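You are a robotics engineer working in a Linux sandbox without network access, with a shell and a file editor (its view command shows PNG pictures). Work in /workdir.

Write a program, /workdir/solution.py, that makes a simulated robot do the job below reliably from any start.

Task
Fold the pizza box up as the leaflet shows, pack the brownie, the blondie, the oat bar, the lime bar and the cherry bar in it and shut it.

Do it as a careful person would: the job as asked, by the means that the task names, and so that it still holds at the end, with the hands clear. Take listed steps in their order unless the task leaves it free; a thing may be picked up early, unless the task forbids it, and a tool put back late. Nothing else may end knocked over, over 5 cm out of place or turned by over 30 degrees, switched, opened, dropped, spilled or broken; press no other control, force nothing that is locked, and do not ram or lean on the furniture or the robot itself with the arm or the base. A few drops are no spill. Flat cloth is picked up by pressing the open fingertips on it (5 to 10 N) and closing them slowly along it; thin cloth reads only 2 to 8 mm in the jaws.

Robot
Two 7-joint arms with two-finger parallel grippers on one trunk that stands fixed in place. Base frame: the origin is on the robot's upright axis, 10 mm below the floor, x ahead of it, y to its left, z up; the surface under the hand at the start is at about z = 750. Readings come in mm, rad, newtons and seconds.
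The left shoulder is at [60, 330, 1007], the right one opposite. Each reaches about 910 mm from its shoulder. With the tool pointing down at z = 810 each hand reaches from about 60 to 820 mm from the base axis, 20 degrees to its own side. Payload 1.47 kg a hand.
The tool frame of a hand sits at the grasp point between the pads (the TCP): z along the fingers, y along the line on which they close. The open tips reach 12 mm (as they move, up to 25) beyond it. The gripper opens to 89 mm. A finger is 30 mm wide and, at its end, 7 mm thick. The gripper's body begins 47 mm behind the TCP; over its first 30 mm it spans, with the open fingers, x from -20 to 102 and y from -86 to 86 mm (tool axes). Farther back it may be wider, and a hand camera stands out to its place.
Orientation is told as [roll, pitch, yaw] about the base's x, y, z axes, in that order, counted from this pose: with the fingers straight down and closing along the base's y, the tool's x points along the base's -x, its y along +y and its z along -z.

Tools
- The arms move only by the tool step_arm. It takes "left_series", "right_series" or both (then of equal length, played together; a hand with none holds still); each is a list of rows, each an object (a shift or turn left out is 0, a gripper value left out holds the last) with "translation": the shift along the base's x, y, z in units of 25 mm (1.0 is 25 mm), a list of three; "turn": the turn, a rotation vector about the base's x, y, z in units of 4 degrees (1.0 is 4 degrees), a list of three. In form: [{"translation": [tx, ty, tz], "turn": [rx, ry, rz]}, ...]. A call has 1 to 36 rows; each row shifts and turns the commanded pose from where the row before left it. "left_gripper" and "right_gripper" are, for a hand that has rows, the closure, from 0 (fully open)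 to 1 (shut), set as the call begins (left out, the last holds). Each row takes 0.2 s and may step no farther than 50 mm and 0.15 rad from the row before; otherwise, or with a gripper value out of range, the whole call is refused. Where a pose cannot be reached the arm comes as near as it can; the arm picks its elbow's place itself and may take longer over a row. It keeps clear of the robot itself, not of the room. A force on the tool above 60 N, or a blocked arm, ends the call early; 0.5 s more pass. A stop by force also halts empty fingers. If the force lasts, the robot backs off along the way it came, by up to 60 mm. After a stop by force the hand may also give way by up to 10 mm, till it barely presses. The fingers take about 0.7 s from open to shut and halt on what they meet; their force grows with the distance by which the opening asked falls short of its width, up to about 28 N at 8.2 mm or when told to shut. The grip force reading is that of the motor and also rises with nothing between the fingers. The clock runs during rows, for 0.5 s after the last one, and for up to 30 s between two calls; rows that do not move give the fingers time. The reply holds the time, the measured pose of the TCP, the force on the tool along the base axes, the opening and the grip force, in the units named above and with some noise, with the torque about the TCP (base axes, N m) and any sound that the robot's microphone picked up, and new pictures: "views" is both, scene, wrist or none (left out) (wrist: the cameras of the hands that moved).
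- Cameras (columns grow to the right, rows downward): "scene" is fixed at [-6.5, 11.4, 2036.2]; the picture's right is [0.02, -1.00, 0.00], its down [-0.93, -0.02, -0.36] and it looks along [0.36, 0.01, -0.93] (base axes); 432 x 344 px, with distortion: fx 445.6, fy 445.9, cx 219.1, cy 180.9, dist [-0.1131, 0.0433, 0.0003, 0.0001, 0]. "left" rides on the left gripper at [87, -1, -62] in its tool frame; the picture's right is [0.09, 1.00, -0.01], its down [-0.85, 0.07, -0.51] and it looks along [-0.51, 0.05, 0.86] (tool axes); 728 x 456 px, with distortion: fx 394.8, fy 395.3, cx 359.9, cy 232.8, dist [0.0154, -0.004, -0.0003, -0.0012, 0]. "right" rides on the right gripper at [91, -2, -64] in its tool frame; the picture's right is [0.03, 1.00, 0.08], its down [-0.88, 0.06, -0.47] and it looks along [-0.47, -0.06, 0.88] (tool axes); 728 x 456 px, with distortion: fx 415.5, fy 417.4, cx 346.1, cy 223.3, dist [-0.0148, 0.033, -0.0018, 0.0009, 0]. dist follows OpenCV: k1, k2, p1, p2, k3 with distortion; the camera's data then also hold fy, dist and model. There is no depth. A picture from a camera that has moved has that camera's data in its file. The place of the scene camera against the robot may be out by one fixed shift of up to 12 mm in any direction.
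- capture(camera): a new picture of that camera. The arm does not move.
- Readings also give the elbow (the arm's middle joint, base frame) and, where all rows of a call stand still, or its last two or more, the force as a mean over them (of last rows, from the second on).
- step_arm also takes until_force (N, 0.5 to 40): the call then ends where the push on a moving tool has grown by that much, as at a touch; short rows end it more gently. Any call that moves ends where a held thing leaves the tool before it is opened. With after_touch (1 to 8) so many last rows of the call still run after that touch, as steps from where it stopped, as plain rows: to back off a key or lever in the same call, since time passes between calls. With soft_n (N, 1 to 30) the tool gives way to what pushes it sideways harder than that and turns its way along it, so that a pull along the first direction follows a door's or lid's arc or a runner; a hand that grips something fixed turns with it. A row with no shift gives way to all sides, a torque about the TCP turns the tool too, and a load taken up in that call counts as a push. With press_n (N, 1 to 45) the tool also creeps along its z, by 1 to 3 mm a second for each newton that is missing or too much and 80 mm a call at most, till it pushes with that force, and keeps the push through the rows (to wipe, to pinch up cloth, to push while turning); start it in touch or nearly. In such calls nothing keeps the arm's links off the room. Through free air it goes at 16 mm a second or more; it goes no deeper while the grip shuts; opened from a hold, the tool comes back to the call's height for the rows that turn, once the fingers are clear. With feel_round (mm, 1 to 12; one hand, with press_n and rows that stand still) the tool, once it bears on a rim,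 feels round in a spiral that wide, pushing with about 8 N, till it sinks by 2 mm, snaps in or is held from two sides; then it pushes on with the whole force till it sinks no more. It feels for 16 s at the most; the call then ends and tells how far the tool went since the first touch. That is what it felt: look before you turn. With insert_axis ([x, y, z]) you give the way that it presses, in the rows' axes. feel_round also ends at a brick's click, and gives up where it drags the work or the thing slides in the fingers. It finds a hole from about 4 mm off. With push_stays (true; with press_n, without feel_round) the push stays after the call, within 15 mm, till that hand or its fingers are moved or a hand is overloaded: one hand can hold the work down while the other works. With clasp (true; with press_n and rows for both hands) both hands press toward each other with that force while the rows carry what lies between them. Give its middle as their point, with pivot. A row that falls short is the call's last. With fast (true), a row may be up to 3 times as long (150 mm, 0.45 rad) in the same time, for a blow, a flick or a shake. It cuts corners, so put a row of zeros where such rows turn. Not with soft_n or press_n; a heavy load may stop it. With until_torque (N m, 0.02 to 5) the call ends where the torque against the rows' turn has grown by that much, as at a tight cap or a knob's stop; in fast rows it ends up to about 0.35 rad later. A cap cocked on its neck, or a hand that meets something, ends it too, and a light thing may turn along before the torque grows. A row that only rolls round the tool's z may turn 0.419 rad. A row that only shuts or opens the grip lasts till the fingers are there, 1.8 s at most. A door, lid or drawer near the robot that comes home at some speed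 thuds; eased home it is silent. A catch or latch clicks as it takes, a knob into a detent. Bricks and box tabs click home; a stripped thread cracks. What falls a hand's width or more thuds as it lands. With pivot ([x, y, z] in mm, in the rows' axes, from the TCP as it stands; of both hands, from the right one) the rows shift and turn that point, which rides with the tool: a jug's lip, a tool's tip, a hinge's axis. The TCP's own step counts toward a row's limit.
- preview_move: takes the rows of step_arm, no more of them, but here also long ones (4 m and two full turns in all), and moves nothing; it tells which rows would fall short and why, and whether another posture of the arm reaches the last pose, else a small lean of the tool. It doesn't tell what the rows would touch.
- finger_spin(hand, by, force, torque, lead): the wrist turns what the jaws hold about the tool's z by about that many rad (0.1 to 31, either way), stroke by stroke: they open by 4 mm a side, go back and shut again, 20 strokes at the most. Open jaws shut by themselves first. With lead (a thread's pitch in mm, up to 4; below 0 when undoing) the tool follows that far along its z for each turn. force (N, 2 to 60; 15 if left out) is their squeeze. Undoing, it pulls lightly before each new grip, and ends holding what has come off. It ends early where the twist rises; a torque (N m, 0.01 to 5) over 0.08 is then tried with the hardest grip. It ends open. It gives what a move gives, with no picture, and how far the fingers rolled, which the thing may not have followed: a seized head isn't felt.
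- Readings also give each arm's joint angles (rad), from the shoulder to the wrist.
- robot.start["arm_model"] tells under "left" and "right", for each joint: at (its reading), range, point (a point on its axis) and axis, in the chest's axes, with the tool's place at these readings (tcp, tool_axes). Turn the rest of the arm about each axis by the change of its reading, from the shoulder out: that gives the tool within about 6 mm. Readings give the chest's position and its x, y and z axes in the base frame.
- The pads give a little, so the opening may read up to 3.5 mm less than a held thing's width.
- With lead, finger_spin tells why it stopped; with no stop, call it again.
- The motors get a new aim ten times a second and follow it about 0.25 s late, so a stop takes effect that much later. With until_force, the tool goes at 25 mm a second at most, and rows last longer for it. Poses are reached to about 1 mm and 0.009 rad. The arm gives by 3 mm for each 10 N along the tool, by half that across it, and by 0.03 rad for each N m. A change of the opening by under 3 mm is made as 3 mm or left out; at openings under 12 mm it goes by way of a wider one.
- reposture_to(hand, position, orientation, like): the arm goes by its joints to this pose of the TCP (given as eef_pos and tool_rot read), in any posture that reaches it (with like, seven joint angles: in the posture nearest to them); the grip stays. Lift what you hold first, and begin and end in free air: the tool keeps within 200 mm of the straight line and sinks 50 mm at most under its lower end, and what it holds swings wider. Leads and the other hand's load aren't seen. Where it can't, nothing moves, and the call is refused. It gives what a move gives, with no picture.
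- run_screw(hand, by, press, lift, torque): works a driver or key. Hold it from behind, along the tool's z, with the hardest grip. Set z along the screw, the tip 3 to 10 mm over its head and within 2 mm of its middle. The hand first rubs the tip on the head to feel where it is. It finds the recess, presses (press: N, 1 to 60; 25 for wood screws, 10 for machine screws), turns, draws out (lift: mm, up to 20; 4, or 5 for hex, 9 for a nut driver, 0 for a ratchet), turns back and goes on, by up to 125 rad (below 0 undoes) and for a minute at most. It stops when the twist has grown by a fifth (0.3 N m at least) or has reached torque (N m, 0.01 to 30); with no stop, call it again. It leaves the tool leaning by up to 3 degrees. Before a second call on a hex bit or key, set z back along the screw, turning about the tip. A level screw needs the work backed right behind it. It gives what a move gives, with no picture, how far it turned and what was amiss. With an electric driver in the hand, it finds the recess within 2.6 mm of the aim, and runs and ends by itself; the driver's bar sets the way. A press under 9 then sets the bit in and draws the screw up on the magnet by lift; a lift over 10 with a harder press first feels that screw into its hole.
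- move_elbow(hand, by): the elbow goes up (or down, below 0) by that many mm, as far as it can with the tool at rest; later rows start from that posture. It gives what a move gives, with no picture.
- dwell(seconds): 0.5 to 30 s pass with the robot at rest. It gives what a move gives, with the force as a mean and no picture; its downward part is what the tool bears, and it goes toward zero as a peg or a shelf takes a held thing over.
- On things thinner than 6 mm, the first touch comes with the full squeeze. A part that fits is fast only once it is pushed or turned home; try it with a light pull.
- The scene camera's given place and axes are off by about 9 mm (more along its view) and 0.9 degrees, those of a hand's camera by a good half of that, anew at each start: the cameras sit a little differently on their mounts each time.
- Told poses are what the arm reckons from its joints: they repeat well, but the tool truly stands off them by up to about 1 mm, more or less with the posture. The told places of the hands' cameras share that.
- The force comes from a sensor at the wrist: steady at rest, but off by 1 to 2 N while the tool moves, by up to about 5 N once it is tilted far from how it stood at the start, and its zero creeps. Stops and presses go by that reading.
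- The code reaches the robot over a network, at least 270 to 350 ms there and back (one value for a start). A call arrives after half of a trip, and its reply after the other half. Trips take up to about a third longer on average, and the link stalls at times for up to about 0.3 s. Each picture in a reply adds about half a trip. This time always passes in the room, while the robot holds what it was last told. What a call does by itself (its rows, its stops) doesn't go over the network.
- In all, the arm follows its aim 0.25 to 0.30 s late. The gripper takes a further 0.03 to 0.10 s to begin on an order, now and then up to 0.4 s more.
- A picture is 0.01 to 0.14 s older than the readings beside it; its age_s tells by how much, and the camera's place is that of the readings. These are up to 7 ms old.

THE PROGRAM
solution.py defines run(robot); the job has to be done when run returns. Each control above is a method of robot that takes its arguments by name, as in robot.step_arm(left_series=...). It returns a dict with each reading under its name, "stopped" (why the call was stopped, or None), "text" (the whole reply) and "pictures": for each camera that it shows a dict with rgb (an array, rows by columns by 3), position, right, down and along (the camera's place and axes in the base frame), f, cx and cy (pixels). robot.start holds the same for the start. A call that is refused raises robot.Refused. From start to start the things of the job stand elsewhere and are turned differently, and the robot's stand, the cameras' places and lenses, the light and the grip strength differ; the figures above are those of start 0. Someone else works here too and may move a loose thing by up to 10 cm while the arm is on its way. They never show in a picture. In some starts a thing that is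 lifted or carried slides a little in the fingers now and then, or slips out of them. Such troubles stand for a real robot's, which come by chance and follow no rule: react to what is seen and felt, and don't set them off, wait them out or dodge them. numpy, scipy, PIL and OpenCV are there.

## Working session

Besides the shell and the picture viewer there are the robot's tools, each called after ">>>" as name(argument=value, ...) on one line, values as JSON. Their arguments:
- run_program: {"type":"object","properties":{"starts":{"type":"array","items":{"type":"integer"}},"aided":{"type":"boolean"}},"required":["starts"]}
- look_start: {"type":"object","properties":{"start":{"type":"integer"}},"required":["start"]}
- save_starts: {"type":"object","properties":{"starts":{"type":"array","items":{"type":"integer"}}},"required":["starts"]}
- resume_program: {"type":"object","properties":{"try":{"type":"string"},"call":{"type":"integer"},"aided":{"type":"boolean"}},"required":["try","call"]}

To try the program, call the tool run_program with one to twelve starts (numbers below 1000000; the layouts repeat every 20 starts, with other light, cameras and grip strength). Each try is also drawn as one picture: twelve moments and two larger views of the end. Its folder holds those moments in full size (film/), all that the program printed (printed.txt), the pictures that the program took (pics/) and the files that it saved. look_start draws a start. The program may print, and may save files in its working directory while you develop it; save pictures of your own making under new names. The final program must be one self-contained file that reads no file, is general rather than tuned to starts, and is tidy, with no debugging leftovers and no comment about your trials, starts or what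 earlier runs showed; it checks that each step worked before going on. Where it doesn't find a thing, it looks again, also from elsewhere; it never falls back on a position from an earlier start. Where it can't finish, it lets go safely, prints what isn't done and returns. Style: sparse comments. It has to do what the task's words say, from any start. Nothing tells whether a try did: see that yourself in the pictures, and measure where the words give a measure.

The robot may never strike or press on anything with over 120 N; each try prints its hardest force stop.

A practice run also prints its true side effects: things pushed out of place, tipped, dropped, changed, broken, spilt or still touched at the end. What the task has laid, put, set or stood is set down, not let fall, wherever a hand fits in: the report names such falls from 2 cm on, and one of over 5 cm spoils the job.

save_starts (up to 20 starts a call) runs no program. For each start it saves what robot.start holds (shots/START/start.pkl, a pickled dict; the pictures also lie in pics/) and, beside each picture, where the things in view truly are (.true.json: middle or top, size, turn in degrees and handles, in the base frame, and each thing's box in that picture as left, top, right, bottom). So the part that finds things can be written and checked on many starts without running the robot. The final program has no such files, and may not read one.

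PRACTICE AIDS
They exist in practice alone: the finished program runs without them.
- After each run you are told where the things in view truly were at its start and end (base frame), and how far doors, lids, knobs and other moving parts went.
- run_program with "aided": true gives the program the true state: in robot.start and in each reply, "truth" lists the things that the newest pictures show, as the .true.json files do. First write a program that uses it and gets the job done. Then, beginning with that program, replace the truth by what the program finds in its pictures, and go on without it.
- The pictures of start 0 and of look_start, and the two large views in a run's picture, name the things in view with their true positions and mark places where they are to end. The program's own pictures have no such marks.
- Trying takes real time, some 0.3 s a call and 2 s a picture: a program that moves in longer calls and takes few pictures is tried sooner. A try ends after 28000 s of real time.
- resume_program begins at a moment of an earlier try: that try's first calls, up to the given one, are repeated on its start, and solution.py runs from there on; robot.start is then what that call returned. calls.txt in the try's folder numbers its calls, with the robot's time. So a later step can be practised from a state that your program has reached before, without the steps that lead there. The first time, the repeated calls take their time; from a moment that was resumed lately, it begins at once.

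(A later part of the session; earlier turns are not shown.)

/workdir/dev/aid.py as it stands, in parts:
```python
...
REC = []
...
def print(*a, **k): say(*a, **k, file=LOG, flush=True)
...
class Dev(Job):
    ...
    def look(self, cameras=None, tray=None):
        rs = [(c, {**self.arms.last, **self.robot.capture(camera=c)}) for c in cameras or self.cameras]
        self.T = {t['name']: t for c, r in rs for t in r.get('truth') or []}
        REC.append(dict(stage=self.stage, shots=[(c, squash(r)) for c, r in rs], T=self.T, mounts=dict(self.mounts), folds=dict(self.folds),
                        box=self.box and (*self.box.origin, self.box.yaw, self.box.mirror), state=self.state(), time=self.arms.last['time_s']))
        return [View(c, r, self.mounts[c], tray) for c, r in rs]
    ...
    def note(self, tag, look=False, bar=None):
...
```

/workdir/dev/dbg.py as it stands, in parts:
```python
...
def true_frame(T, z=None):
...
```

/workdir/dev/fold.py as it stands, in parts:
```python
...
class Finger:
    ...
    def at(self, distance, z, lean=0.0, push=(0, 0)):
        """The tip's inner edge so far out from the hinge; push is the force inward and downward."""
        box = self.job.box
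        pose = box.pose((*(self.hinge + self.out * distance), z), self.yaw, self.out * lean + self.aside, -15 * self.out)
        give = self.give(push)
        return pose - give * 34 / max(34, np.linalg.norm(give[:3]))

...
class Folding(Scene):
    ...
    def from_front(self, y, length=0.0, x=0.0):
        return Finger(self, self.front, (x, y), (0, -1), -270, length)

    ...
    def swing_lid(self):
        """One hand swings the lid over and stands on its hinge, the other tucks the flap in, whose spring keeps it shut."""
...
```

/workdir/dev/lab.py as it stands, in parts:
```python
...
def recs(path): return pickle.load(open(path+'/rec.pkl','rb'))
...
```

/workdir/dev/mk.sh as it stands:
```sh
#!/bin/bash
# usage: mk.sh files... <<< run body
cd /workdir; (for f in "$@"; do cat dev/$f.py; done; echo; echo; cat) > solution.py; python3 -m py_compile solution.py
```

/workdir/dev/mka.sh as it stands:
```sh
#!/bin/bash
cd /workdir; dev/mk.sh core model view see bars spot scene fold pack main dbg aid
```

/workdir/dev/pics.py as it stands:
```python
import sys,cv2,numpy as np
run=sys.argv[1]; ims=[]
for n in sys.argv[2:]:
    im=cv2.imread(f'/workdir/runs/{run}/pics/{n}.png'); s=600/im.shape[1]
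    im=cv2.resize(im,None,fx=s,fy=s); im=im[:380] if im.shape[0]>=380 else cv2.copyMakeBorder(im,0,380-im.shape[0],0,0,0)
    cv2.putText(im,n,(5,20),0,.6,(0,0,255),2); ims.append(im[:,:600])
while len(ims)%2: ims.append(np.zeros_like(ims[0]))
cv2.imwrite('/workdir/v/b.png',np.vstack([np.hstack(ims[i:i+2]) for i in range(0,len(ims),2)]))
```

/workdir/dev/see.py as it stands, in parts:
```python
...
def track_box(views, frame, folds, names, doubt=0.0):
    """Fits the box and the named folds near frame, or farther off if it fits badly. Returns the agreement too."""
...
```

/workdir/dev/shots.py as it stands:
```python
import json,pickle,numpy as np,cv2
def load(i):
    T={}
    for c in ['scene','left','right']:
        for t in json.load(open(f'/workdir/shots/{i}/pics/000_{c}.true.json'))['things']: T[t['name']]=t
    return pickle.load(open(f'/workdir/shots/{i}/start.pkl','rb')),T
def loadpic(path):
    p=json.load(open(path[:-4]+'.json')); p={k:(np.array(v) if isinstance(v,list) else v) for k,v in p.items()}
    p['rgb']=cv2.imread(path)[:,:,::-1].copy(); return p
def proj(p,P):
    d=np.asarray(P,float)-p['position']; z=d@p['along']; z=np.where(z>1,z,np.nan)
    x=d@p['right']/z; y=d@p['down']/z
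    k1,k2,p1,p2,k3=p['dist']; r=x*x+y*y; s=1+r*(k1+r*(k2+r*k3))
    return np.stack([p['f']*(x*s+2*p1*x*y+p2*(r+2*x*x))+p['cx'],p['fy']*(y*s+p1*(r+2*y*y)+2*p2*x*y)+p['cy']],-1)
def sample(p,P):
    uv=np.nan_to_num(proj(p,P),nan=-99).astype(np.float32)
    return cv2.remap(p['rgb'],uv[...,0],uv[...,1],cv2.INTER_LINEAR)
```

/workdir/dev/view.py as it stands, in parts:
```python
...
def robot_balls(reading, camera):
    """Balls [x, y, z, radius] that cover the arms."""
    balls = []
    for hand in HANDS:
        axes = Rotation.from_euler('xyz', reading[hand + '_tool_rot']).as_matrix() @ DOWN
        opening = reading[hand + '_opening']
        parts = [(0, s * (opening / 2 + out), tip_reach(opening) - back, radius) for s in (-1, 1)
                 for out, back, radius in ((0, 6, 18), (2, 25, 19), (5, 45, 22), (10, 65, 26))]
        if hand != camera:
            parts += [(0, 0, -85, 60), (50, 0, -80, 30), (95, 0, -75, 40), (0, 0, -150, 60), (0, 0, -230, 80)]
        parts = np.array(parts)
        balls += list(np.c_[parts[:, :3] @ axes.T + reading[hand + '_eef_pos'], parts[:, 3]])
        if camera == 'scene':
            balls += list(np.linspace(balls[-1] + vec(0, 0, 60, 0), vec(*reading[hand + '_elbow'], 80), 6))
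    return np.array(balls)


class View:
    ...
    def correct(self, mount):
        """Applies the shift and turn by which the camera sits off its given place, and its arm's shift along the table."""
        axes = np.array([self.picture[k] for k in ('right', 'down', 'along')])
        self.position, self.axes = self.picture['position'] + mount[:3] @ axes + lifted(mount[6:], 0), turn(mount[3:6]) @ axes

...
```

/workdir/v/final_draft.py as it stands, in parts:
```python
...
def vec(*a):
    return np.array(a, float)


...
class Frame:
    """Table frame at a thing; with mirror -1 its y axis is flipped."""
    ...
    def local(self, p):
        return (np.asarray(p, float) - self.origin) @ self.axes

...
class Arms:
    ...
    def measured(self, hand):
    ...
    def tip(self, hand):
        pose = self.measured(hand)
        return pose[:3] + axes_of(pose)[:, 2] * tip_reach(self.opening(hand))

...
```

```bash
cd /workdir; for s in 104 106 101; do echo == $s; sed -n '/^fold_flap/,/^pack_bar/p' runs/114_start$s/log.txt | cut -c1-200 | sed 's/  */ /g' | grep -v "^ die\|^ flat"; sed -n '/^shut_lid/,$p' runs/114_start$s/log.txt | cut -c1-200 | sed 's/  */ /g'; done; sed -n '/^crease_sides/,/^fold_ears/p' runs/114_start101/log.txt | cut -c1-200 | sed 's/  */ /g'; awk '$2>120 && $2<260' runs/113_start101/calls.txt | awk '{printf "%s:%s:%s ", $1,$2,substr($4,1,3)}'
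```

```text
== 104
fold_flap 
 L20 t=575 ok 0.95 moved 1.1 err [-0.1 1.5] 0.1 bw=4 b:6 l:3
 stamped [ -2.1 192.3 4.3] F[-1 0 41] [ 1.4 358.7 6.2] F[0 3 0] lid=2 fl=27 
 flap [ -2.1 192.3 4.3] F[-1 0 41] [ 1.6 324.5 30.4] F[ 0 3 -1] fl=96 
 L21 t=620 ok 0.82 moved 1.5 err [0. 0.6] 0.1 bw=7 lid=5 fl=53 b:6 f:53 l:6
fold_wings 
 L22 t=697 ok 0.66 moved 1.3 err [0.2 1.3] 0.3 bw=9 lid=5 Rw=101 b:7 nw:102 fw:102 l:6
pack_bar 
shut_lid 
 L48 t=1074 ok 0.74 moved 2.2 err [0.7 0.7] 0.4 l:2 b:16
 nudged (array([ 0.5, -0.2]), np.float64(0.2))
 under [ -2.1 -100.9 46.2] F[-1 -1 21] [ -1. 311.3 29.2] F[0 0 0] 
 lid 50 [ -2.1 -101. 46.2] F[-1 -1 21] bw=91 lid=50 
 ridge [ -1.6 -100.1 44.5] F[ 0 -2 3] [-0.9 85.5 52.8] F[-1 2 16] lid=67 
 ridge [ -0.6 -117.2 51. ] F[0 0 0] [-1.1 86.5 51.5] F[ 1 1 41] lid=72 
 half [ -0.2 -105.8 58. ] F[-1 -2 0] [-1.2 86.7 51.5] F[ 0 2 41] fl=84 
 in [ 0.3 -92.2 55.1] F[ 0 -2 0] [-1.2 87. 51.6] F[ 1 2 41] fl=103 
 gape 6 [ 0.1 -96.5 53.3] F[ 0 -7 0] [-1.2 86.6 50.9] F[ 2 9 40] lid=82 fl=99 
 away [-1.4 86.4 50.3] F[ 3 6 39] Rbe=98 lid=85 fl=94 
 home [-1.7 85.6 50.4] F[ 3 10 44] Lbe=104 Rbe=104 lid=91 fl=89 
 off [-0.8 83.7 70.5] F[0 0 0] Lbe=93 Rbe=93 bw=88 lid=94 fl=85 
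 pressed [ 0.3 -55.3 45.7] F[0 0 0] 
 L49 t=1159 ok 0.75 moved 1.7 err [0.2 0.2] -0.0 l:99 b:86
== 106
fold_flap 
 L20 t=573 ok 0.87 moved 3.5 err [-0.1 1.2] -0.2 bw=4 b:6 l:3
 stamped [ -2.5 189.9 4.1] F[ 0 2 40] [ -0.7 359.5 6.5] F[-1 2 0] lid=4 fl=26 
 flap [ -2.4 189.9 4.1] F[ 0 2 40] [ 1.2 325.8 32. ] F[0 4 1] fl=93 
 L21 t=621 ok 0.74 moved 5.2 err [0.8 0.3] -0.2 bw=7 lid=6 fl=51 b:7 f:52 l:5
fold_wings 
 L22 t=635 ok 0.70 moved 2.5 err [ 0.1 -0.5] 0.1 
 L23 t=647 ok 0.73 moved 2.3 err [-0.1 -0.4] 0.2 
 L24 t=729 ok 0.70 moved 10.3 err [0.1 0.7] -0.1 lid=6 Rw=101 b:6 nw:102 fw:91 l:6
pack_bar 
shut_lid 
 L50 t=1086 ok 0.65 moved 2.1 err [ 1.2 -0.5] -0.2 l:8 b:7
 nudged (array([ 0.9, -0.8]), np.float64(-0.0))
 under [ -2.5 -99.8 46.8] F[ 0 1 23] [ -0.1 310.9 29.2] F[-1 0 0] 
 lid 50 [ -2.4 -99.8 46.8] F[-1 0 25] bw=91 lid=50 
 ridge [ -1.9 -99.8 45. ] F[1 0 6] [-0.4 84.1 53.9] F[-1 0 17] bw=88 lid=70 
 ridge [ -1.3 -117.4 50.3] F[1 0 0] [-0.5 86.8 53.1] F[-1 2 39] Lbe=93 Rbe=94 bw=86 lid=76 
 half [ -1. -105.9 57.3] F[ 1 -2 0] [-0.5 87.1 53.2] F[ 0 3 39] Lbe=90 Rbe=91 fl=77 
 in [ -0.5 -92.9 53.9] F[ 2 -3 0] [-0.5 86.9 53.1] F[-1 4 40] lid=75 fl=95 
 gape 6 [ -1. -93.8 52.2] F[ 1 -5 0] [-0.6 85.1 50.8] F[ 1 4 36] Rbe=90 lid=87 
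 away [-0.7 84.5 50.4] F[ 3 1 34] lid=89 fl=89 
 home [-0.8 82. 50. ] F[ 2 3 36] bw=90 lid=92 fl=87 
 off [ 1.1 84.1 70.3] F[0 0 0] bw=88 lid=95 fl=84 
 pressed [ -0.4 -55.3 45.7] F[1 0 1] 
 L51 t=1168 ok 0.80 moved 1.9 err [ 0.3 -0.2] -0.2 l:88 b:95
== 101
fold_flap 
 L20 t=587 ok 0.77 moved 0.2 err [0.9 1.8] 0.2 bw=5 b:7 l:2
 stamped [ -0.1 192.1 4.3] F[-1 2 44] [ -0.2 358.9 6.7] F[0 3 0] lid=2 fl=26 
 flap [ -0.1 192. 4.3] F[-1 2 44] [ -0.8 324.4 29.4] F[-2 4 0] fl=96 
 L21 t=631 ok 0.82 moved 2.8 err [ 1.6 -0.1] 0.4 bw=8 lid=5 fl=53 b:7 f:51 l:6
fold_wings 
 L22 t=709 ok 0.59 moved 2.9 err [-0.1 1.8] 0.2 bw=10 lid=5 Rw=101 b:7 nw:107 fw:105 l:14
pack_bar 
shut_lid 
 L48 t=1088 ok 0.68 moved 3.0 err [-0.1 1.5] 0.0 l:15 b:3
 nudged (array([ 0.1, -0.1]), np.float64(-0.3))
 under [ -3. -100.2 46.7] F[-1 2 22] [ 0.2 312.6 29. ] F[-1 0 0] 
 lid 50 [ -2.9 -100.4 46.7] F[-1 1 22] bw=91 lid=48 
 ridge [ -1.7 -100.1 45.3] F[-1 0 5] [-0.5 86.8 51.9] F[-1 1 14] lid=66 
 ridge [ 0.2 -117.6 51. ] F[-1 1 2] [-0.7 87.5 51.3] F[ 1 -1 40] lid=73 
 half [ 0.1 -106.3 58.7] F[ 0 -2 0] [-0.6 89.3 51.2] F[ 0 3 41] bw=87 fl=80 
 in [ 0.1 -93.6 54.8] F[ 0 -3 0] [-0.7 89.7 51.2] F[ 0 5 42] fl=97 
 gape 6 [ -0.4 -95.4 53.5] F[ 0 -7 -3] [-0.8 86.9 50.8] F[ 2 6 43] bw=90 lid=81 fl=101 
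 away [-0.8 86.3 50.1] F[ 3 2 38] lid=85 fl=94 
 home [-1.1 86.1 50.1] F[ 4 7 43] lid=91 fl=89 
 off [ 0.2 85. 70.7] F[0 0 0] Lbe=92 Rbe=92 bw=88 lid=94 fl=85 
 pressed [ 0.2 -55.4 45.7] F[ 0 -1 1] 
 L49 t=1170 ok 0.71 moved 3.7 err [ 0.8 -0.9] 0.1 l:103 b:77
crease_sides 
 L4 t=68 ok 0.97 moved 0.8 err [ 0.3 -0.1] -0.4 
 L5 t=87 ok 0.97 moved 1.6 err [-0.3 -0.5] 0.5 
 L6 t=95 ok 0.72 moved 3.7 err [2.2 0.6] 0.3 
 loaded [-0.7 -0.9] [-148.8 0.9 -0.9] F[-37 -1 2] [148.9 0.8 -0.6] F[36 1 3] 
 pry [-144.8 1.6 20.4] F[ 0 -1 0] [147.1 -2.6 21.1] F[0 0 0] Ls=22 Rs=20 
 L7 t=118 ok 0.87 moved 7.5 err [0.3 0.4] 0.1 ns:22 fs:16
fold_sides 
 L8 t=126 ok 0.87 moved 0.4 err [0.1 0.4] 0.1 ns:22 fs:16
 flat [-64.6 -0.3 11.7] F[-9 -2 36] [48.6 1.9 3.4] F[-4 4 44] Ls=162 Lfe=-79 Lbe=-79 
 flat [-51.9 0. 4.3] F[-3 -9 40] [69.7 -0.1 16.2] F[ 5 2 36] Ls=94 Rs=162 Lfe=-44 Rfe=-79 Lbe=-44 Rbe=-79 
 L9 t=203 ok 0.75 moved 5.1 err [0. 1.4] -0.0 Rbe=-44 ns:96 fs:93
fold_ears 
58:121.7:ste 59:122.0:cap 60:122.5:cap 61:123.0:cap 62:128.0:ste 63:129.2:ste 64:130.8:ste 65:133.1:ste 66:134.3:ste 67:136.1:ste 68:138.3:ste 69:142.6:ste 70:147.2:ste 71:151.5:dwe 72:154.9:ste 73:156.7:ste 74:158.3:ste 75:159.5:ste 76:161.2:ste 77:163.2:ste 78:164.3:ste 79:167.4:ste 80:168.5:ste 81:172.9:ste 82:178.8:ste 83:180.3:rep 84:181.4:rep 85:182.5:ste 86:182.8:cap 87:183.3:cap 88:183.7:cap 89:192.0:ste 90:193.3:rep 91:195.1:ste 92:195.4:cap 93:195.9:cap 94:196.4:cap 95:200.8:ste 96:202.0:ste 97:203.7:ste 98:205.9:ste 99:207.1:ste 100:208.9:ste 101:211.3:ste 102:215.5:ste 103:220.2:ste 104:224.5:dwe 105:227.7:ste 106:229.3:ste 107:231.5:ste 108:232.8:ste 109:234.4:ste 110:236.2:ste 111:237.2:ste 112:239.1:ste 113:242.1:ste 114:247.1:ste 115:252.1:ste 116:256.4:dwe 117:259.9:ste 
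```

```bash
cd /workdir && cat > dev/after_nudge.txt <<'EOF'
class After(Dev):
    skip = True
    def regroup(self, *a):
        if not self.skip: super().regroup(*a)
    def approach(self, *a):
        if not self.skip: return super().approach(*a)
    def nudge(self, f):
        if not self.skip: super().nudge(f)
        self.skip = False
        self.note('nudged'); self.note('state', True)

def run(robot):
    j = After(robot); a = j.arms
    m = a.measured('right')
    j.box = Frame(0, 0, 0, m[5] + 270)
    j.box.origin += m[:3] - j.from_front(0).at(100, 25, 4)[:3]
    a.level = j.box.origin[2]
    j.look(); G = true_frame(j.T); print('frame', G.local(j.box.origin), j.box.yaw - G.yaw, 'rear', G.local(a.tip('left')))
    try: j.swing_lid()
    except Failure as e: print(e)
    j.note('end', True)
    pickle.dump(REC, open('rec.pkl', 'wb'))
EOF
dev/mka.sh < dev/after_nudge.txt
```

```text
(no output)
```

>>> resume_program(try="113_start106", call=504, aided=true)

```text
start 106: the program ran to its end; ended at 1158 s after 39 calls; force stops 0; side effects: none; picture: runs/115_start106/film.png
truly, at the start (base frame, mm): pizza box middle [460.0, -27.0, 734.0], turned 0.0 degrees; brownie middle [668.0, -16.0, 755.0], turned -3.0 degrees; pizza box inside top [460.0, -25.0, 736.0], turned 0.0 degrees; blondie middle [692.0, -168.0, 755.0], turned 16.0 degrees; oat bar middle [666.0, 146.0, 755.0], turned 142.0 degrees; lime bar middle [681.0, 62.0, 756.0], turned 172.0 degrees; cherry bar middle [694.0, -77.0, 756.0], turned 20.0 degrees; pizza box right lid wing middle [563.0, 202.0, 734.0], turned to 0.0 degrees (shut 90.0, open 0.0); pizza box lid flap middle [463.0, 305.0, 734.0], turned to 0.0 degrees (shut 90.0, open 0.0); pizza box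 lid middle [462.0, 199.0, 734.0], turned to 0.0 degrees (shut 90.0, open 0.0); pizza box wall top middle [459.0, -170.0, 734.0], turned to -0.0 degrees (shut 90.0, open 0.0); pizza box front wall middle [459.0, -143.0, 734.0], turned to -0.0 degrees (shut 90.0, open 0.0); pizza box inner wall middle [459.0, -197.0, 734.0], turned to 0.0 degrees (shut 90.0, open 0.0); pizza box left front ear middle [349.0, -144.0, 734.0], turned to -0.0 degrees (shut 90.0, open 0.0); pizza box right back ear middle [572.0, 87.0, 734.0], turned to 0.0 degrees (shut 90.0, open 0.0); pizza box right front ear middle [570.0, -145.0, 734.0], turned to -0.0 degrees (shut 90.0, open 0.0)
truly, at the end (base frame, mm): pizza box middle [430.0, -33.0, 734.0], turned 4.0 degrees; pizza box lid flap middle [435.0, -112.0, 801.0], turned to 88.1 degrees (shut 90.0, open 0.0); pizza box wall top middle [436.0, -122.0, 782.0], turned to 94.2 degrees (shut 90.0, open 0.0); pizza box front wall middle [436.0, -125.0, 758.0], turned to 89.4 degrees (shut 90.0, open 0.0); pizza box lid middle [429.0, -23.0, 801.0], turned to 81.2 degrees (shut 90.0, open 0.0); pizza box left lid wing middle [351.0, -36.0, 784.0], turned to 99.8 degrees (shut 90.0, open 0.0); pizza box right lid wing middle [508.0, -25.0, 784.0], turned to 99.6 degrees (shut 90.0, open 0.0); pizza box left side middle [344.0, -39.0, 758.0], turned to 91.1 degrees (shut 90.0, open 0.0); pizza box right side middle [516.0, -27.0, 758.0], turned to 91.3 degrees (shut 90.0, open 0.0); pizza box back wall middle [423.0, 60.0, 758.0], turned to 86.2 degrees (shut 90.0, open 0.0); pulp strainer middle [410.0, -476.0, 745.0], turned -91.0 degrees; marble slab middle [678.0, -3.0, 738.0], turned -87.0 degrees; drip dish middle [309.0, -557.0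, 741.0], turned -141.0 degrees; spouted juice bowl middle [593.0, -582.0, 763.0], turned -73.0 degrees
truly, parts that move: pizza box right lid wing turns from 90 (shut) to 0 (open) degrees: 0 at the start, 0 to 171.9 on the way, 99.6 at the end; pizza box lid flap turns from 90 (shut) to 0 (open) degrees: 0 at the start, 0 to 93.5 on the way, 88.1 at the end; pizza box lid turns from 90 (shut) to 0 (open) degrees: 0 at the start, -0.5 to 81.2 on the way, 81.2 at the end; pizza box wall top turns from 90 (shut) to 0 (open) degrees: -0 at the start, -0 to 95 on the way, 94.2 at the end; pizza box front wall turns from 90 (shut) to 0 (open) degrees: -0 at the start, -0 to 91.4 on the way, 89.4 at the end; pizza box inner wall turns from 90 (shut) to 0 (open) degrees: 0 at the start, 0 to 107.8 on the way, 85 at the end; pizza box left front ear turns from 90 (shut) to 0 (open) degrees: -0 at the start, -78.8 to 172 on the way, 89.6 at the end; pizza box right back ear turns from 90 (shut) to 0 (open) degrees: 0 at the start, -78.9 to 171.8 on the way, 89.9 at the end
```

>>> resume_program(try="113_start104", call=551, aided=true)

```text
start 104: the program ran to its end; ended at 1228 s after 22 calls; force stops 0; side effects: the hand isn't clear of lime bar; picture: runs/116_start104/film.png
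truly, at the start (base frame, mm): pizza box middle [467.0, -139.0, 741.0], turned 6.0 degrees; brownie middle [702.0, 136.0, 762.0], turned -11.0 degrees; pizza box inside top [467.0, -137.0, 742.0], turned 6.0 degrees; blondie middle [706.0, -161.0, 762.0], turned -38.0 degrees; oat bar middle [693.0, -96.0, 762.0], turned 16.0 degrees; lime bar middle [695.0, -16.0, 762.0], turned 156.0 degrees; cherry bar middle [703.0, 58.0, 762.0], turned 120.0 degrees; pizza box left front ear middle [370.0, -267.0, 741.0], turned to -0.0 degrees (shut 90.0, open 0.0); pizza box front wall middle [480.0, -254.0, 741.0], turned to -0.0 degrees (shut 90.0, open 0.0); pizza box left side middle [357.0, -150.0, 741.0], turned to 0.0 degrees (shut 90.0, open 0.0); pizza box wall top middle [482.0, -281.0, 741.0], turned to -0.0 degrees (shut 90.0, open 0.0); pizza box inner wall middle [485.0, -308.0, 741.0], turned to 0.0 degrees (shut 90.0, open 0.0); pizza box left lid wing middle [343.0, 79.0, 741.0], turned to 0.0 degrees (shut 90.0, open 0.0); pizza box lid middle [443.0, 86.0, 741.0], turned to 0.0 degrees (shut 90.0, open 0.0); pizza box lid flap middle [432.0, 192.0, 741.0], turned to 0.0 degrees (shut 90.0, open 0.0); pizza box right front ear middle [590.0, -244.0, 741.0], turned to -0.0 degrees (shut 90.0, open 0.0)
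truly, at the end (base frame, mm): pizza box middle [421.0, -37.0, 741.0], turned 2.0 degrees; brownie middle [389.0, -31.0, 754.0], turned 1.0 degrees; pizza box inside top [421.0, -35.0, 742.0], turned 2.0 degrees; blondie middle [390.0, -85.0, 754.0], turned -179.0 degrees; oat bar middle [451.0, -31.0, 754.0], turned -179.0 degrees; lime bar middle [419.0, 22.0, 754.0], turned -88.0 degrees; cherry bar middle [453.0, -82.0, 754.0], turned 92.0 degrees; pizza box wall top middle [424.0, -126.0, 789.0], turned to 93.8 degrees (shut 90.0, open 0.0); pizza box front wall middle [424.0, -129.0, 765.0], turned to 89.4 degrees (shut 90.0, open 0.0); pizza box back wall middle [417.0, 79.0, 741.0], turned to -0.0 degrees (shut 90.0, open 0.0); pizza box left back ear middle [359.0, 45.0, 764.0], turned to 98.6 degrees (shut 90.0, open 0.0); pizza box inner wall middle [423.0, -122.0, 765.0], turned to 85.3 degrees (shut 90.0, open 0.0); pizza box right back ear middle [477.0, 51.0, 764.0], turned to 93.8 degrees (shut 90.0, open 0.0); pizza box left front ear middle [367.0, -127.0, 764.0], turned to 89.8 degrees (shut 90.0, open 0.0); pizza box lid middle [414.0, 171.0, 794.0], turned to 37.7 degrees (shut 90.0, open 0.0); pizza box left lid wing middle [335.0, 160.0, 810.0], turned to 100.2 degrees (shut 90.0, open 0.0)
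truly, parts that move: pizza box left front ear turns from 90 (shut) to 0 (open) degrees: -0 at the start, -78.9 to 172 on the way, 89.8 at the end; pizza box front wall turns from 90 (shut) to 0 (open) degrees: -0 at the start, -0 to 91.3 on the way, 89.4 at the end; pizza box left side turns from 90 (shut) to 0 (open) degrees: 0 at the start, 0 to 161.4 on the way, 91.1 at the end; pizza box wall top turns from 90 (shut) to 0 (open) degrees: -0 at the start, -0 to 95.1 on the way, 93.8 at the end; pizza box inner wall turns from 90 (shut) to 0 (open) degrees: 0 at the start, 0 to 108.8 on the way, 85.3 at the end; pizza box left lid wing turns from 90 (shut) to 0 (open) degrees: 0 at the start, 0 to 172 on the way, 100.2 at the end; pizza box lid turns from 90 (shut) to 0 (open) degrees: 0 at the start, 0 to 37.8 on the way, 37.7 at the end; pizza box lid flap turns from 90 (shut) to 0 (open) degrees: 0 at the start, 0 to 96 on the way, 52.6 at the end
```

```bash
cd /workdir && for r in 115_start106 116_start104; do echo == $r; cut -c1-220 runs/$r/log.txt | sed 's/  */ /g'; ls runs/$r/pics | grep png | tr '\n' ' '; done
```

```text
== 115_start106
frame [ 0.4 -1. -0.3] -0.11233624549572596 rear [ 3.2 357.8 119.6]
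 nudged (array([ 0.4, -1. ]), np.float64(-0.1))
 state [ -0.1 -115. 24. ] F[1 1 0] Ls=91 Rs=91 fw=89 wt=94 iw=85 lid=5 Lw=100 Rw=100 fl=51 
 under [ -2.6 -99.9 47.3] F[ 2 2 20] [ 0.4 311.7 29.3] F[-1 0 0] 
 lid 50 [ -2.7 -100.1 47.2] F[ 0 1 21] Lbe=97 bw=91 lid=49 
 ridge [ -1.7 -100.4 45.3] F[2 1 3] [-0.1 83.5 56.5] F[-3 -2 22] Lbe=92 Rbe=92 bw=85 lid=73 
 ridge [ -0.7 -118.2 51.3] F[2 1 0] [-0.4 83. 55.2] F[ 0 -5 39] Lbe=89 Rbe=89 lid=76 
 half [ -0.4 -107.1 58.1] F[ 3 -2 0] [-0.4 84. 55.7] F[-1 -3 40] fl=71 
 in [ -0.6 -94. 54.2] F[ 2 -3 0] [-0.3 84.4 55.8] F[-2 0 41] lid=74 fl=88 
 gape 6 [ -0.8 -93.9 55.2] F[ 1 -3 0] [-0.8 84.5 55. ] F[-2 6 43] lid=81 
 away [-0.6 84.3 55. ] F[-2 5 42] 
 home [-0.4 80.9 58.1] F[-3 5 51] bw=90 lid=77 fl=93 
 off [ 0.7 85.1 70.1] F[0 0 0] bw=86 lid=81 fl=88 
 end 
561_left.png 562_right.png 563_scene.png 564_right.png 565_left.png 566_right.png 567_scene.png 572_left.png 575_left.png 578_left.png 581_left.png 584_right.png 586_right.png 588_right.png 590_right.png 593_right.png 595_left.png 597_left.png 598_right.png 599_scene.png == 116_start104
frame [ 0.1 -0. 0.5] 0.11662748878302409 rear [ -0.2 357.6 120.6]
 nudged (array([ 0.1, -0. ]), np.float64(0.1))
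 state [ 0. -115. 24.] F[0 0 0] Ls=91 Rs=91 fw=89 wt=94 iw=85 lid=8 Lw=100 Rw=100 fl=52 
 under [ -2.4 -101. 46.6] F[-2 -1 21] [ -0.4 311.9 29.4] F[ 0 1 -1] lid=18 
 lid 50 [ -2.3 -100.5 46.5] F[-2 -1 21] Lfe=90 Rfe=90 Lbe=99 Rbe=94 
 ridge [ -1. -100.9 44.4] F[-1 -1 4] [-4.3 87.9 44.5] F[ 0 0 -1] lid=38 
the finger missed the hinge of the lid
 end [ 0.7 -117.8 50.9] F[0 0 0] [-9.6 89.5 36.3] F[0 0 0] 
610_left.png 611_right.png 612_scene.png 613_right.png 614_left.png 615_right.png 616_scene.png 621_left.png 624_left.png 627_left.png 629_left.png 630_right.png 631_scene.png 
```

```bash
cd /workdir
python3 - <<'EOF'
exec(open('/workdir/dev/lab.py').read())
R=recs('runs/115_start106'); G0=true_frame(R[0]['T']); G1=true_frame(R[-1]['T']); print(G0.local(G1.origin), G1.yaw-G0.yaw)
for run in ('115_start106','116_start104'):
    r=recs('runs/'+run)[0]; print({k[10:]:v.get('now') for k,v in r['T'].items() if 'now' in v})
EOF
ls runs/113_start104/film; ls runs/113_start104/pics | grep png | sed -n 50,80p | tr '\n' ' ';  awk '$2>480 && $2<640' runs/113_start104/calls.txt | awk '{printf "%s:%s:%s ", $1,$2,substr($4,1,3)}'; for s in 104 106 101; do sed -n '/^crease_wings/,/^fold_flap/p' runs/114_start$s/log.txt | cut -c1-200 | sed 's/  */ /g'; done
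```

```text
[2.3 1.3 0. ] -0.17052204809422733
{'wall top': 94.2, 'front wall': 89.4, 'inner wall': 85.0, 'right front ear': 89.6, 'left front ear': 89.6, 'lid flap': 50.7, 'right side': 91.3, 'left side': 91.1, 'lid': 4.6, 'right lid wing': 100.1, 'left lid wing': 100.2}
{'wall top': 93.9, 'front wall': 89.4, 'inner wall': 85.2, 'right front ear': 89.6, 'left front ear': 89.6, 'lid flap': 52.3, 'right side': 91.4, 'left side': 91.1, 'lid': 8.5, 'right lid wing': 100.2, 'left lid wing': 100.3}
00_0s.png
01_94s.png
02_278s.png
03_486s.png
04_643s.png
05_816s.png
06_967s.png
07_1048s.png
08_1119s.png
09_1243s.png
10_1436s.png
11_1612s.png
232_right.png 233_scene.png 242_left.png 243_right.png 244_scene.png 246_left.png 247_right.png 248_scene.png 251_left.png 252_right.png 253_scene.png 261_left.png 262_right.png 263_scene.png 268_left.png 269_right.png 270_scene.png 281_left.png 282_right.png 283_scene.png 294_left.png 295_right.png 296_scene.png 313_left.png 314_right.png 315_scene.png 345_left.png 346_right.png 347_scene.png 352_left.png 353_right.png 211:484.5:ste 212:484.8:cap 213:485.3:cap 214:485.7:cap 215:497.2:ste 216:498.3:ste 217:498.6:cap 218:499.0:cap 219:499.5:cap 220:501.1:ste 221:503.4:ste 222:504.9:ste 223:506.5:ste 224:507.7:ste 225:509.2:ste 226:510.6:ste 227:510.9:cap 228:511.4:cap 229:511.8:cap 230:518.0:ste 231:519.3:rep 232:521.3:rep 233:527.0:ste 234:527.3:cap 235:527.7:cap 236:528.2:cap 237:530.0:ste 238:531.6:ste 239:533.6:ste 240:534.9:ste 241:537.3:ste 242:539.7:ste 243:543.8:ste 244:548.9:ste 245:553.3:ste 246:555.1:ste 247:555.4:cap 248:555.8:cap 249:556.3:cap 250:563.0:ste 251:567.4:ste 252:574.9:ste 253:579.8:ste 254:582.0:ste 255:588.1:ste 256:590.4:ste 257:592.1:ste 258:594.9:ste 259:595.2:cap 260:595.7:cap 261:596.1:cap 262:602.2:ste 263:605.7:ste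 264:610.3:ste 265:614.0:ste 266:615.0:ste 267:617.9:ste 268:620.6:dwe 269:623.1:ste 270:625.3:ste 271:627.2:ste 272:636.1:ste 273:637.1:ste 274:638.4:rep 275:639.9:rep crease_wings 
 L16 t=469 ok 0.76 moved 1.7 err [1.3 0.5] 0.0 
 loaded [ 0.5 -1.1] [-137.3 239.5 -1.1] F[-37 -1 1] [136.6 240.5 0.2] F[35 0 4] 
 pry [-133.2 242.1 18.1] F[0 1 0] [136.4 239.2 16.9] F[ 1 -1 1] Lw=23 Rw=19 
 L17 t=491 ok 0.81 moved 3.5 err [1. 0.4] 0.1 nw:21 fw:17
raise_back 
 L18 t=507 ok 0.71 moved 1.8 err [-0. 1.4] 0.0 
 wing up [ 23.5 -45.7 3.3] F[-2 1 40] lid=16 Rw=21 
 L19 t=535 ok 0.71 moved 1.1 err [-0. 0.6] -0.0 bw=7 b:9 l:0
 back [ 23.7 -45.1 3.3] F[-1 1 40] bw=91 lid=26 fl=2 
 lid down [ 23.8 -45.2 3.3] F[-2 1 40] [ 0.8 288.1 34. ] F[0 0 0] lid=4 Rw=19 
fold_flap 
crease_wings 
 L16 t=462 ok 0.75 moved 2.8 err [2.1 0.1] -0.1 
 loaded [ 0.3 -0. ] [-138. 240.3 -1.5] F[-36 -1 1] [134.6 240.1 -0.2] F[33 2 4] 
 pry [-132.6 242.7 18.2] F[1 0 0] [135.2 238.6 16.9] F[0 1 0] Lw=25 Rw=18 
 L17 t=485 ok 0.78 moved 5.5 err [1.8 0.5] -0.1 nw:22 fw:17
raise_back 
 L18 t=502 ok 0.76 moved 1.7 err [1.7 1.4] 0.0 
 wing up [ 22.4 -47.9 3.4] F[ 0 0 40] lid=19 
 L19 t=532 ok 0.85 moved 2.0 err [0.7 0.6] -0.2 bw=6 b:7 l:3
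 back [ 22.8 -46.6 3.3] F[-1 0 40] bw=91 lid=25 fl=2 
 lid down [ 22.8 -46.6 3.3] F[ 0 0 40] [ -0. 288.9 34.6] F[-1 0 0] lid=5 
fold_flap 
crease_wings 
 L16 t=480 ok 0.75 moved 3.6 err [1.6 0.1] -0.2 
 loaded [ 0.1 -0.6] [-137.1 239.7 0.4] F[-42 -2 4] [135.9 240.3 -0.4] F[41 2 3] 
 pry [-133.2 241.6 17.6] F[ 0 -1 0] [135.5 239. 16.3] F[0 0 0] Lw=18 Rw=19 
 L17 t=502 ok 0.77 moved 6.1 err [ 1. -0.] 0.0 Lw=13 nw:10 fw:16
raise_back 
 L18 t=517 ok 0.78 moved 2.2 err [0.1 1.9] 0.2 
 wing up [ 23.7 -44.5 3.4] F[-1 0 41] lid=18 Rw=21 
 L19 t=545 ok 0.79 moved 0.2 err [0.3 1.7] 0.2 bw=7 b:9 l:2
 back [ 23.5 -44.5 3.4] F[-1 1 41] bw=91 lid=25 fl=2 
 lid down [ 23.6 -44.5 3.4] F[-1 1 41] [ 0.6 288.5 34.7] F[0 1 1] lid=4 Rw=19 
fold_flap 
```

```bash
cd /workdir && python3 dev/pics.py 115_start106 586_right 588_right 590_right 593_right; python3 - <<'EOF'
exec(open('/workdir/dev/lab.py').read())
R=recs('runs/115_start106')
for r in (R[0],R[-1]):
    G=true_frame(r['T']); print(G.origin,G.yaw)
    for k,v in r['T'].items():
        if 'pivot' in v: print('  ',k,G.local(v['pivot']),G.local(v['centre']),v['now'], v.get('size'))
EOF
```

```text
[427.6 -34.7 733. ] 4.199801446365768
   pizza box wall top [ -0.3 -91.5  49. ] [ -0.1 -88.5  49. ] 94.2 None
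   pizza box front wall [ -0.3 -91.5   1. ] [ -0.3 -91.5  25. ] 89.4 None
   pizza box inner wall [  0.2 -85.6  49. ] [  0.2 -84.6  25. ] 85.0 None
   pizza box right front ear [ 86.2 -87.9  26. ] [ 57.1 -88.7  24. ] 89.6 None
   pizza box left front ear [-86.3 -88.2  26. ] [-57.2 -88.4  25. ] 89.6 None
   pizza box lid flap [ -0.1 306.5  53. ] [  0.5 314.5  70. ] 50.7 None
   pizza box right side [86.7  0.3  1. ] [85.7  0.4 25. ] 91.3 None
   pizza box left side [-86.8   0.    1. ] [-85.8  -0.   25. ] 91.1 None
   pizza box lid [  0.6 139.    9. ] [ -0.2 223.3  31. ] 4.6 None
   pizza box right lid wing [ 82.  223.3  31. ] [ 78.9 221.5  50. ] 100.1 None
   pizza box left lid wing [-81.4 223.3  31. ] [-78.6 221.   50. ] 100.2 None
[429.8 -33.2 733. ] 4.029279398271541
   pizza box lid flap [  0. -74.  87.] [ -0.3 -79.   68. ] 88.1 None
   pizza box wall top [ -0.3 -92.   49. ] [ -0.1 -89.   49. ] 94.2 None
   pizza box front wall [ -0.3 -92.    1. ] [ -0.3 -92.   25. ] 89.4 None
   pizza box inner wall [  0.2 -85.   49. ] [  0.2 -85.   25. ] 85.0 None
   pizza box lid [-0.2 94.4 49. ] [-0.1 10.2 68. ] 81.2 None
   pizza box left lid wing [-82.3  10.   68. ] [-78.8   2.7  51. ] 99.8 None
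   pizza box right lid wing [82.1 10.5 68. ] [78.6  2.7 51. ] 99.6 None
   pizza box left side [-86.    0.2   1. ] [-86.    0.2  25. ] 91.1 None
   pizza box right side [86.4  0.1  1. ] [86.4  0.1 25. ] 91.3 None
   pizza box back wall [-0.4 91.5  1. ] [-0.2 93.4 25. ] 86.2 None
```

View /workdir/v/b.png

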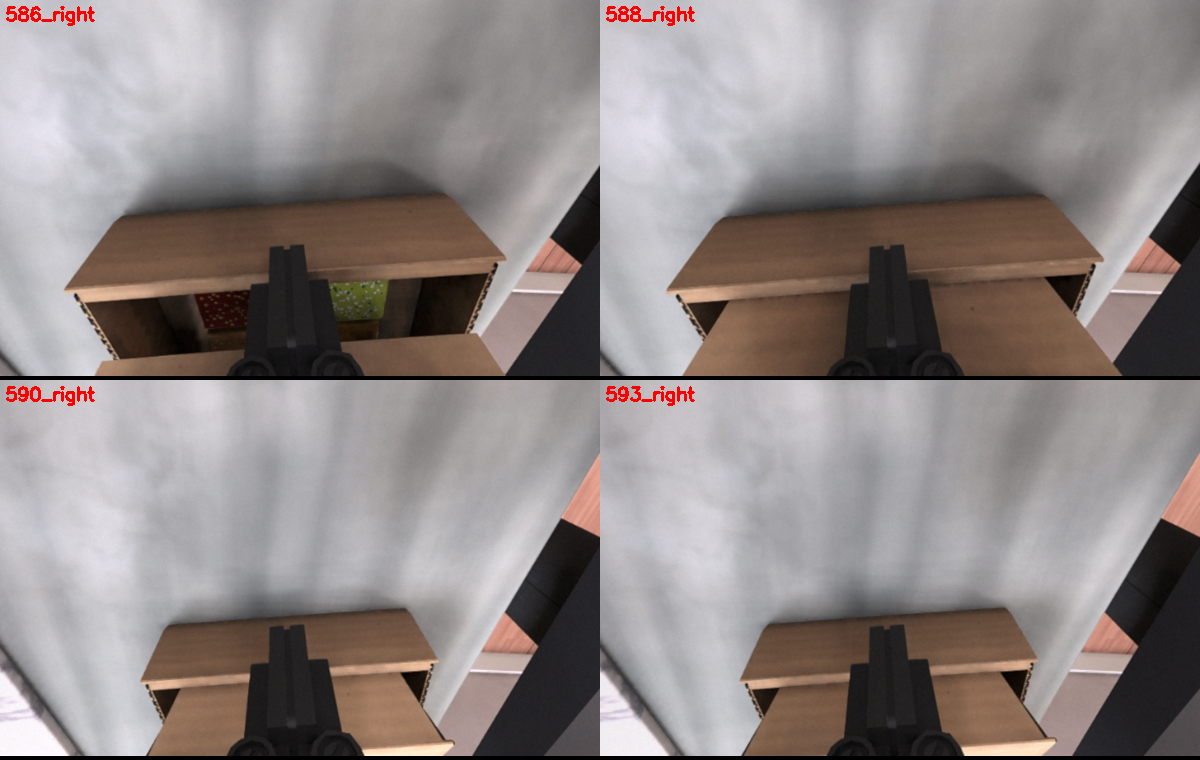

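```bash
cd /workdir && python3 - <<'EOF'
exec(open('/workdir/dev/lab.py').read())
R=recs('runs/116_start104')
for r in (R[0],):
    G=true_frame(r['T']); print(G.origin,G.yaw)
    for k,v in r['T'].items():
        if 'pivot' in v and 'lid' in k: print('  ',k,G.local(v['pivot']),G.local(v['centre']),v['now'], v.get('size'))
EOF
python3 dev/pics.py 113_start104 268_left 281_left 294_left 313_left 283_scene 296_scene
```

```text
[420.8 -37.4 739. ] 1.7819052338996926
   pizza box lid flap [ -0.1 310.5  27. ] [ -0.8 320.6  44. ] 52.3 None
   pizza box lid [ -0.5 139.5   2. ] [ -0.8 225.5  15. ] 8.5 None
   pizza box right lid wing [ 81.3 226.   15. ] [ 78.3 226.1  33. ] 100.2 None
   pizza box left lid wing [-82.8 225.1  15. ] [-78.8 225.9  33. ] 100.3 None
```

View /workdir/v/b.png

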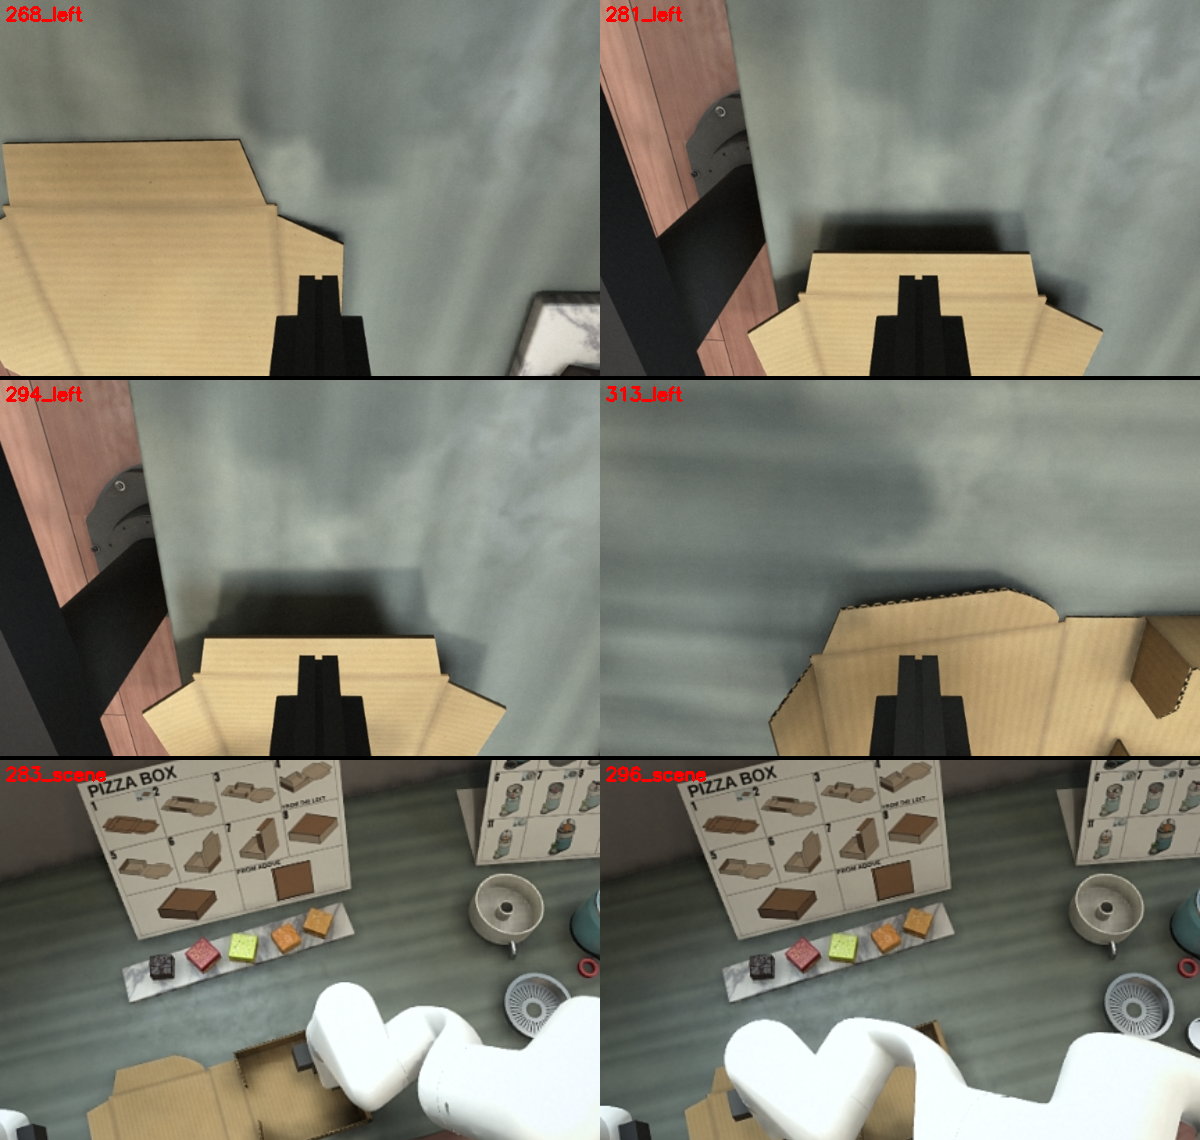

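```bash
cd /workdir && cat > dev/unaided.py <<'EOF'
# views from an unaided run's pics; mounts from a dev run of the same start
exec(open('/workdir/dev/lab.py').read())
import json
def pic_views(run, n, ref):
    out={}; reading={}
    for c,s in ref['shots']:
        if c=='scene': continue
        k=n+('left','right').index(c); p=json.load(open(f'/workdir/runs/{run}/pics/{k:03d}_{c}.json')); p['rgb']=cv2.imread(f'/workdir/runs/{run}/pics/{k:03d}_{c}.png')[:,:,::-1]
        q=s['pictures'][c]; A=lambda p: np.array([p[k] for k in ('right','down','along')]).T
        M=A(p)@A(q).T; Rt=Rotation.from_matrix(M)*Rotation.from_euler('xyz',s[c+'_tool_rot'])
        reading.update({c+'_tool_rot':Rt.as_euler('xyz'),c+'_eef_pos':vec(*p['position'])+M@(vec(*s[c+'_eef_pos'])-q['position']),c+'_opening':0})
        out[c]=p
    reading['pictures']=out
    return [View(c,reading,ref['mounts'][c]) for c in out]
EOF
python3 - <<'EOF'
exec(open('/workdir/dev/unaided.py').read())
R=recs('runs/114_start104')
for n,i in ((268,18),(281,19),(294,20),(313,21),(345,22)):
    r=R[i]; V=pic_views('113_start104',n,r); F=Frame(*r['box'])
    b,f,m=track_box(V,F,r['folds'],('back','far wing')+(('flap',) if n>268 else ()))
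    print(n,round(m,2),b.origin,{k:round(f[k]) for k in ('back','lid','flap','far wing')})
EOF
```

```text
268 0.29 [421.8 -42.3 739.8] {'back': 0, 'lid': 6, 'flap': 0, 'far wing': 9}
281 0.58 [420.3 -41.9 739.8] {'back': 1, 'lid': 8, 'flap': 0, 'far wing': 14}
294 0.92 [420.2 -42.8 739.8] {'back': 2, 'lid': 12, 'flap': 0, 'far wing': 12}
313 0.61 [420.1 -43.7 739.8] {'back': 0, 'lid': 13, 'flap': 52, 'far wing': 14}
345 0.51 [419.9 -42.6 739.8] {'back': 0, 'lid': 9, 'flap': 53, 'far wing': 102}
```

```bash
cd /workdir && python3 - <<'EOF'
exec(open('/workdir/dev/unaided.py').read())
R=recs('runs/114_start104'); ims=[]
for n,i in ((231,16),(242,17),(246,17),(251,17),(261,17),(268,18)):
    r=R[i]; V=pic_views('113_start104',n,r); F=Frame(*r['box'])
    b,f,m=track_box(V,F,r['folds'],('back','far wing','near wing'))
    print(n,round(m,2),b.origin,round(b.yaw,1),{k:round(f[k]) for k in ('back','lid','near wing','far wing')})
EOF
awk '$2>420 && $2<490' runs/113_start104/calls.txt | awk '{printf "%s:%s:%s ", $1,$2,substr($4,1,3)}'; python3 dev/pics.py 113_start104 231_left 232_right 242_left 243_right
```

```text
231 0.44 [423.  -45.4 739.8] 1.1 {'back': 1, 'lid': 0, 'near wing': 0, 'far wing': 0}
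242 0.0 [425.4 -48.9 739.8] 2.4 {'back': 54, 'lid': 0, 'near wing': 5, 'far wing': 5}
246 0.0 [425.4 -48.9 739.8] 2.4 {'back': 51, 'lid': 0, 'near wing': 5, 'far wing': 10}
251 0.76 [431.3 -52.1 739.8] -4.1 {'back': 0, 'lid': 0, 'near wing': 18, 'far wing': 11}
261 0.81 [422.3 -44.3 739.8] 2.1 {'back': 0, 'lid': 0, 'near wing': 22, 'far wing': 10}
268 0.29 [421.8 -42.4 739.8] 1.8 {'back': 0, 'lid': 4, 'near wing': 21, 'far wing': 13}
183:421.7:ste 184:426.5:ste 185:427.6:ste 186:430.4:ste 187:434.9:ste 188:435.9:ste 189:437.6:ste 190:439.0:ste 191:439.3:cap 192:439.8:cap 193:440.2:cap 194:451.1:ste 195:452.7:rep 196:454.9:ste 197:455.2:cap 198:455.6:cap 199:456.1:cap 200:458.1:ste 201:460.4:ste 202:462.6:ste 203:464.9:ste 204:471.6:ste 205:473.4:ste 206:475.0:ste 207:476.1:ste 208:476.4:cap 209:476.8:cap 210:477.3:cap 211:484.5:ste 212:484.8:cap 213:485.3:cap 214:485.7:cap 
```

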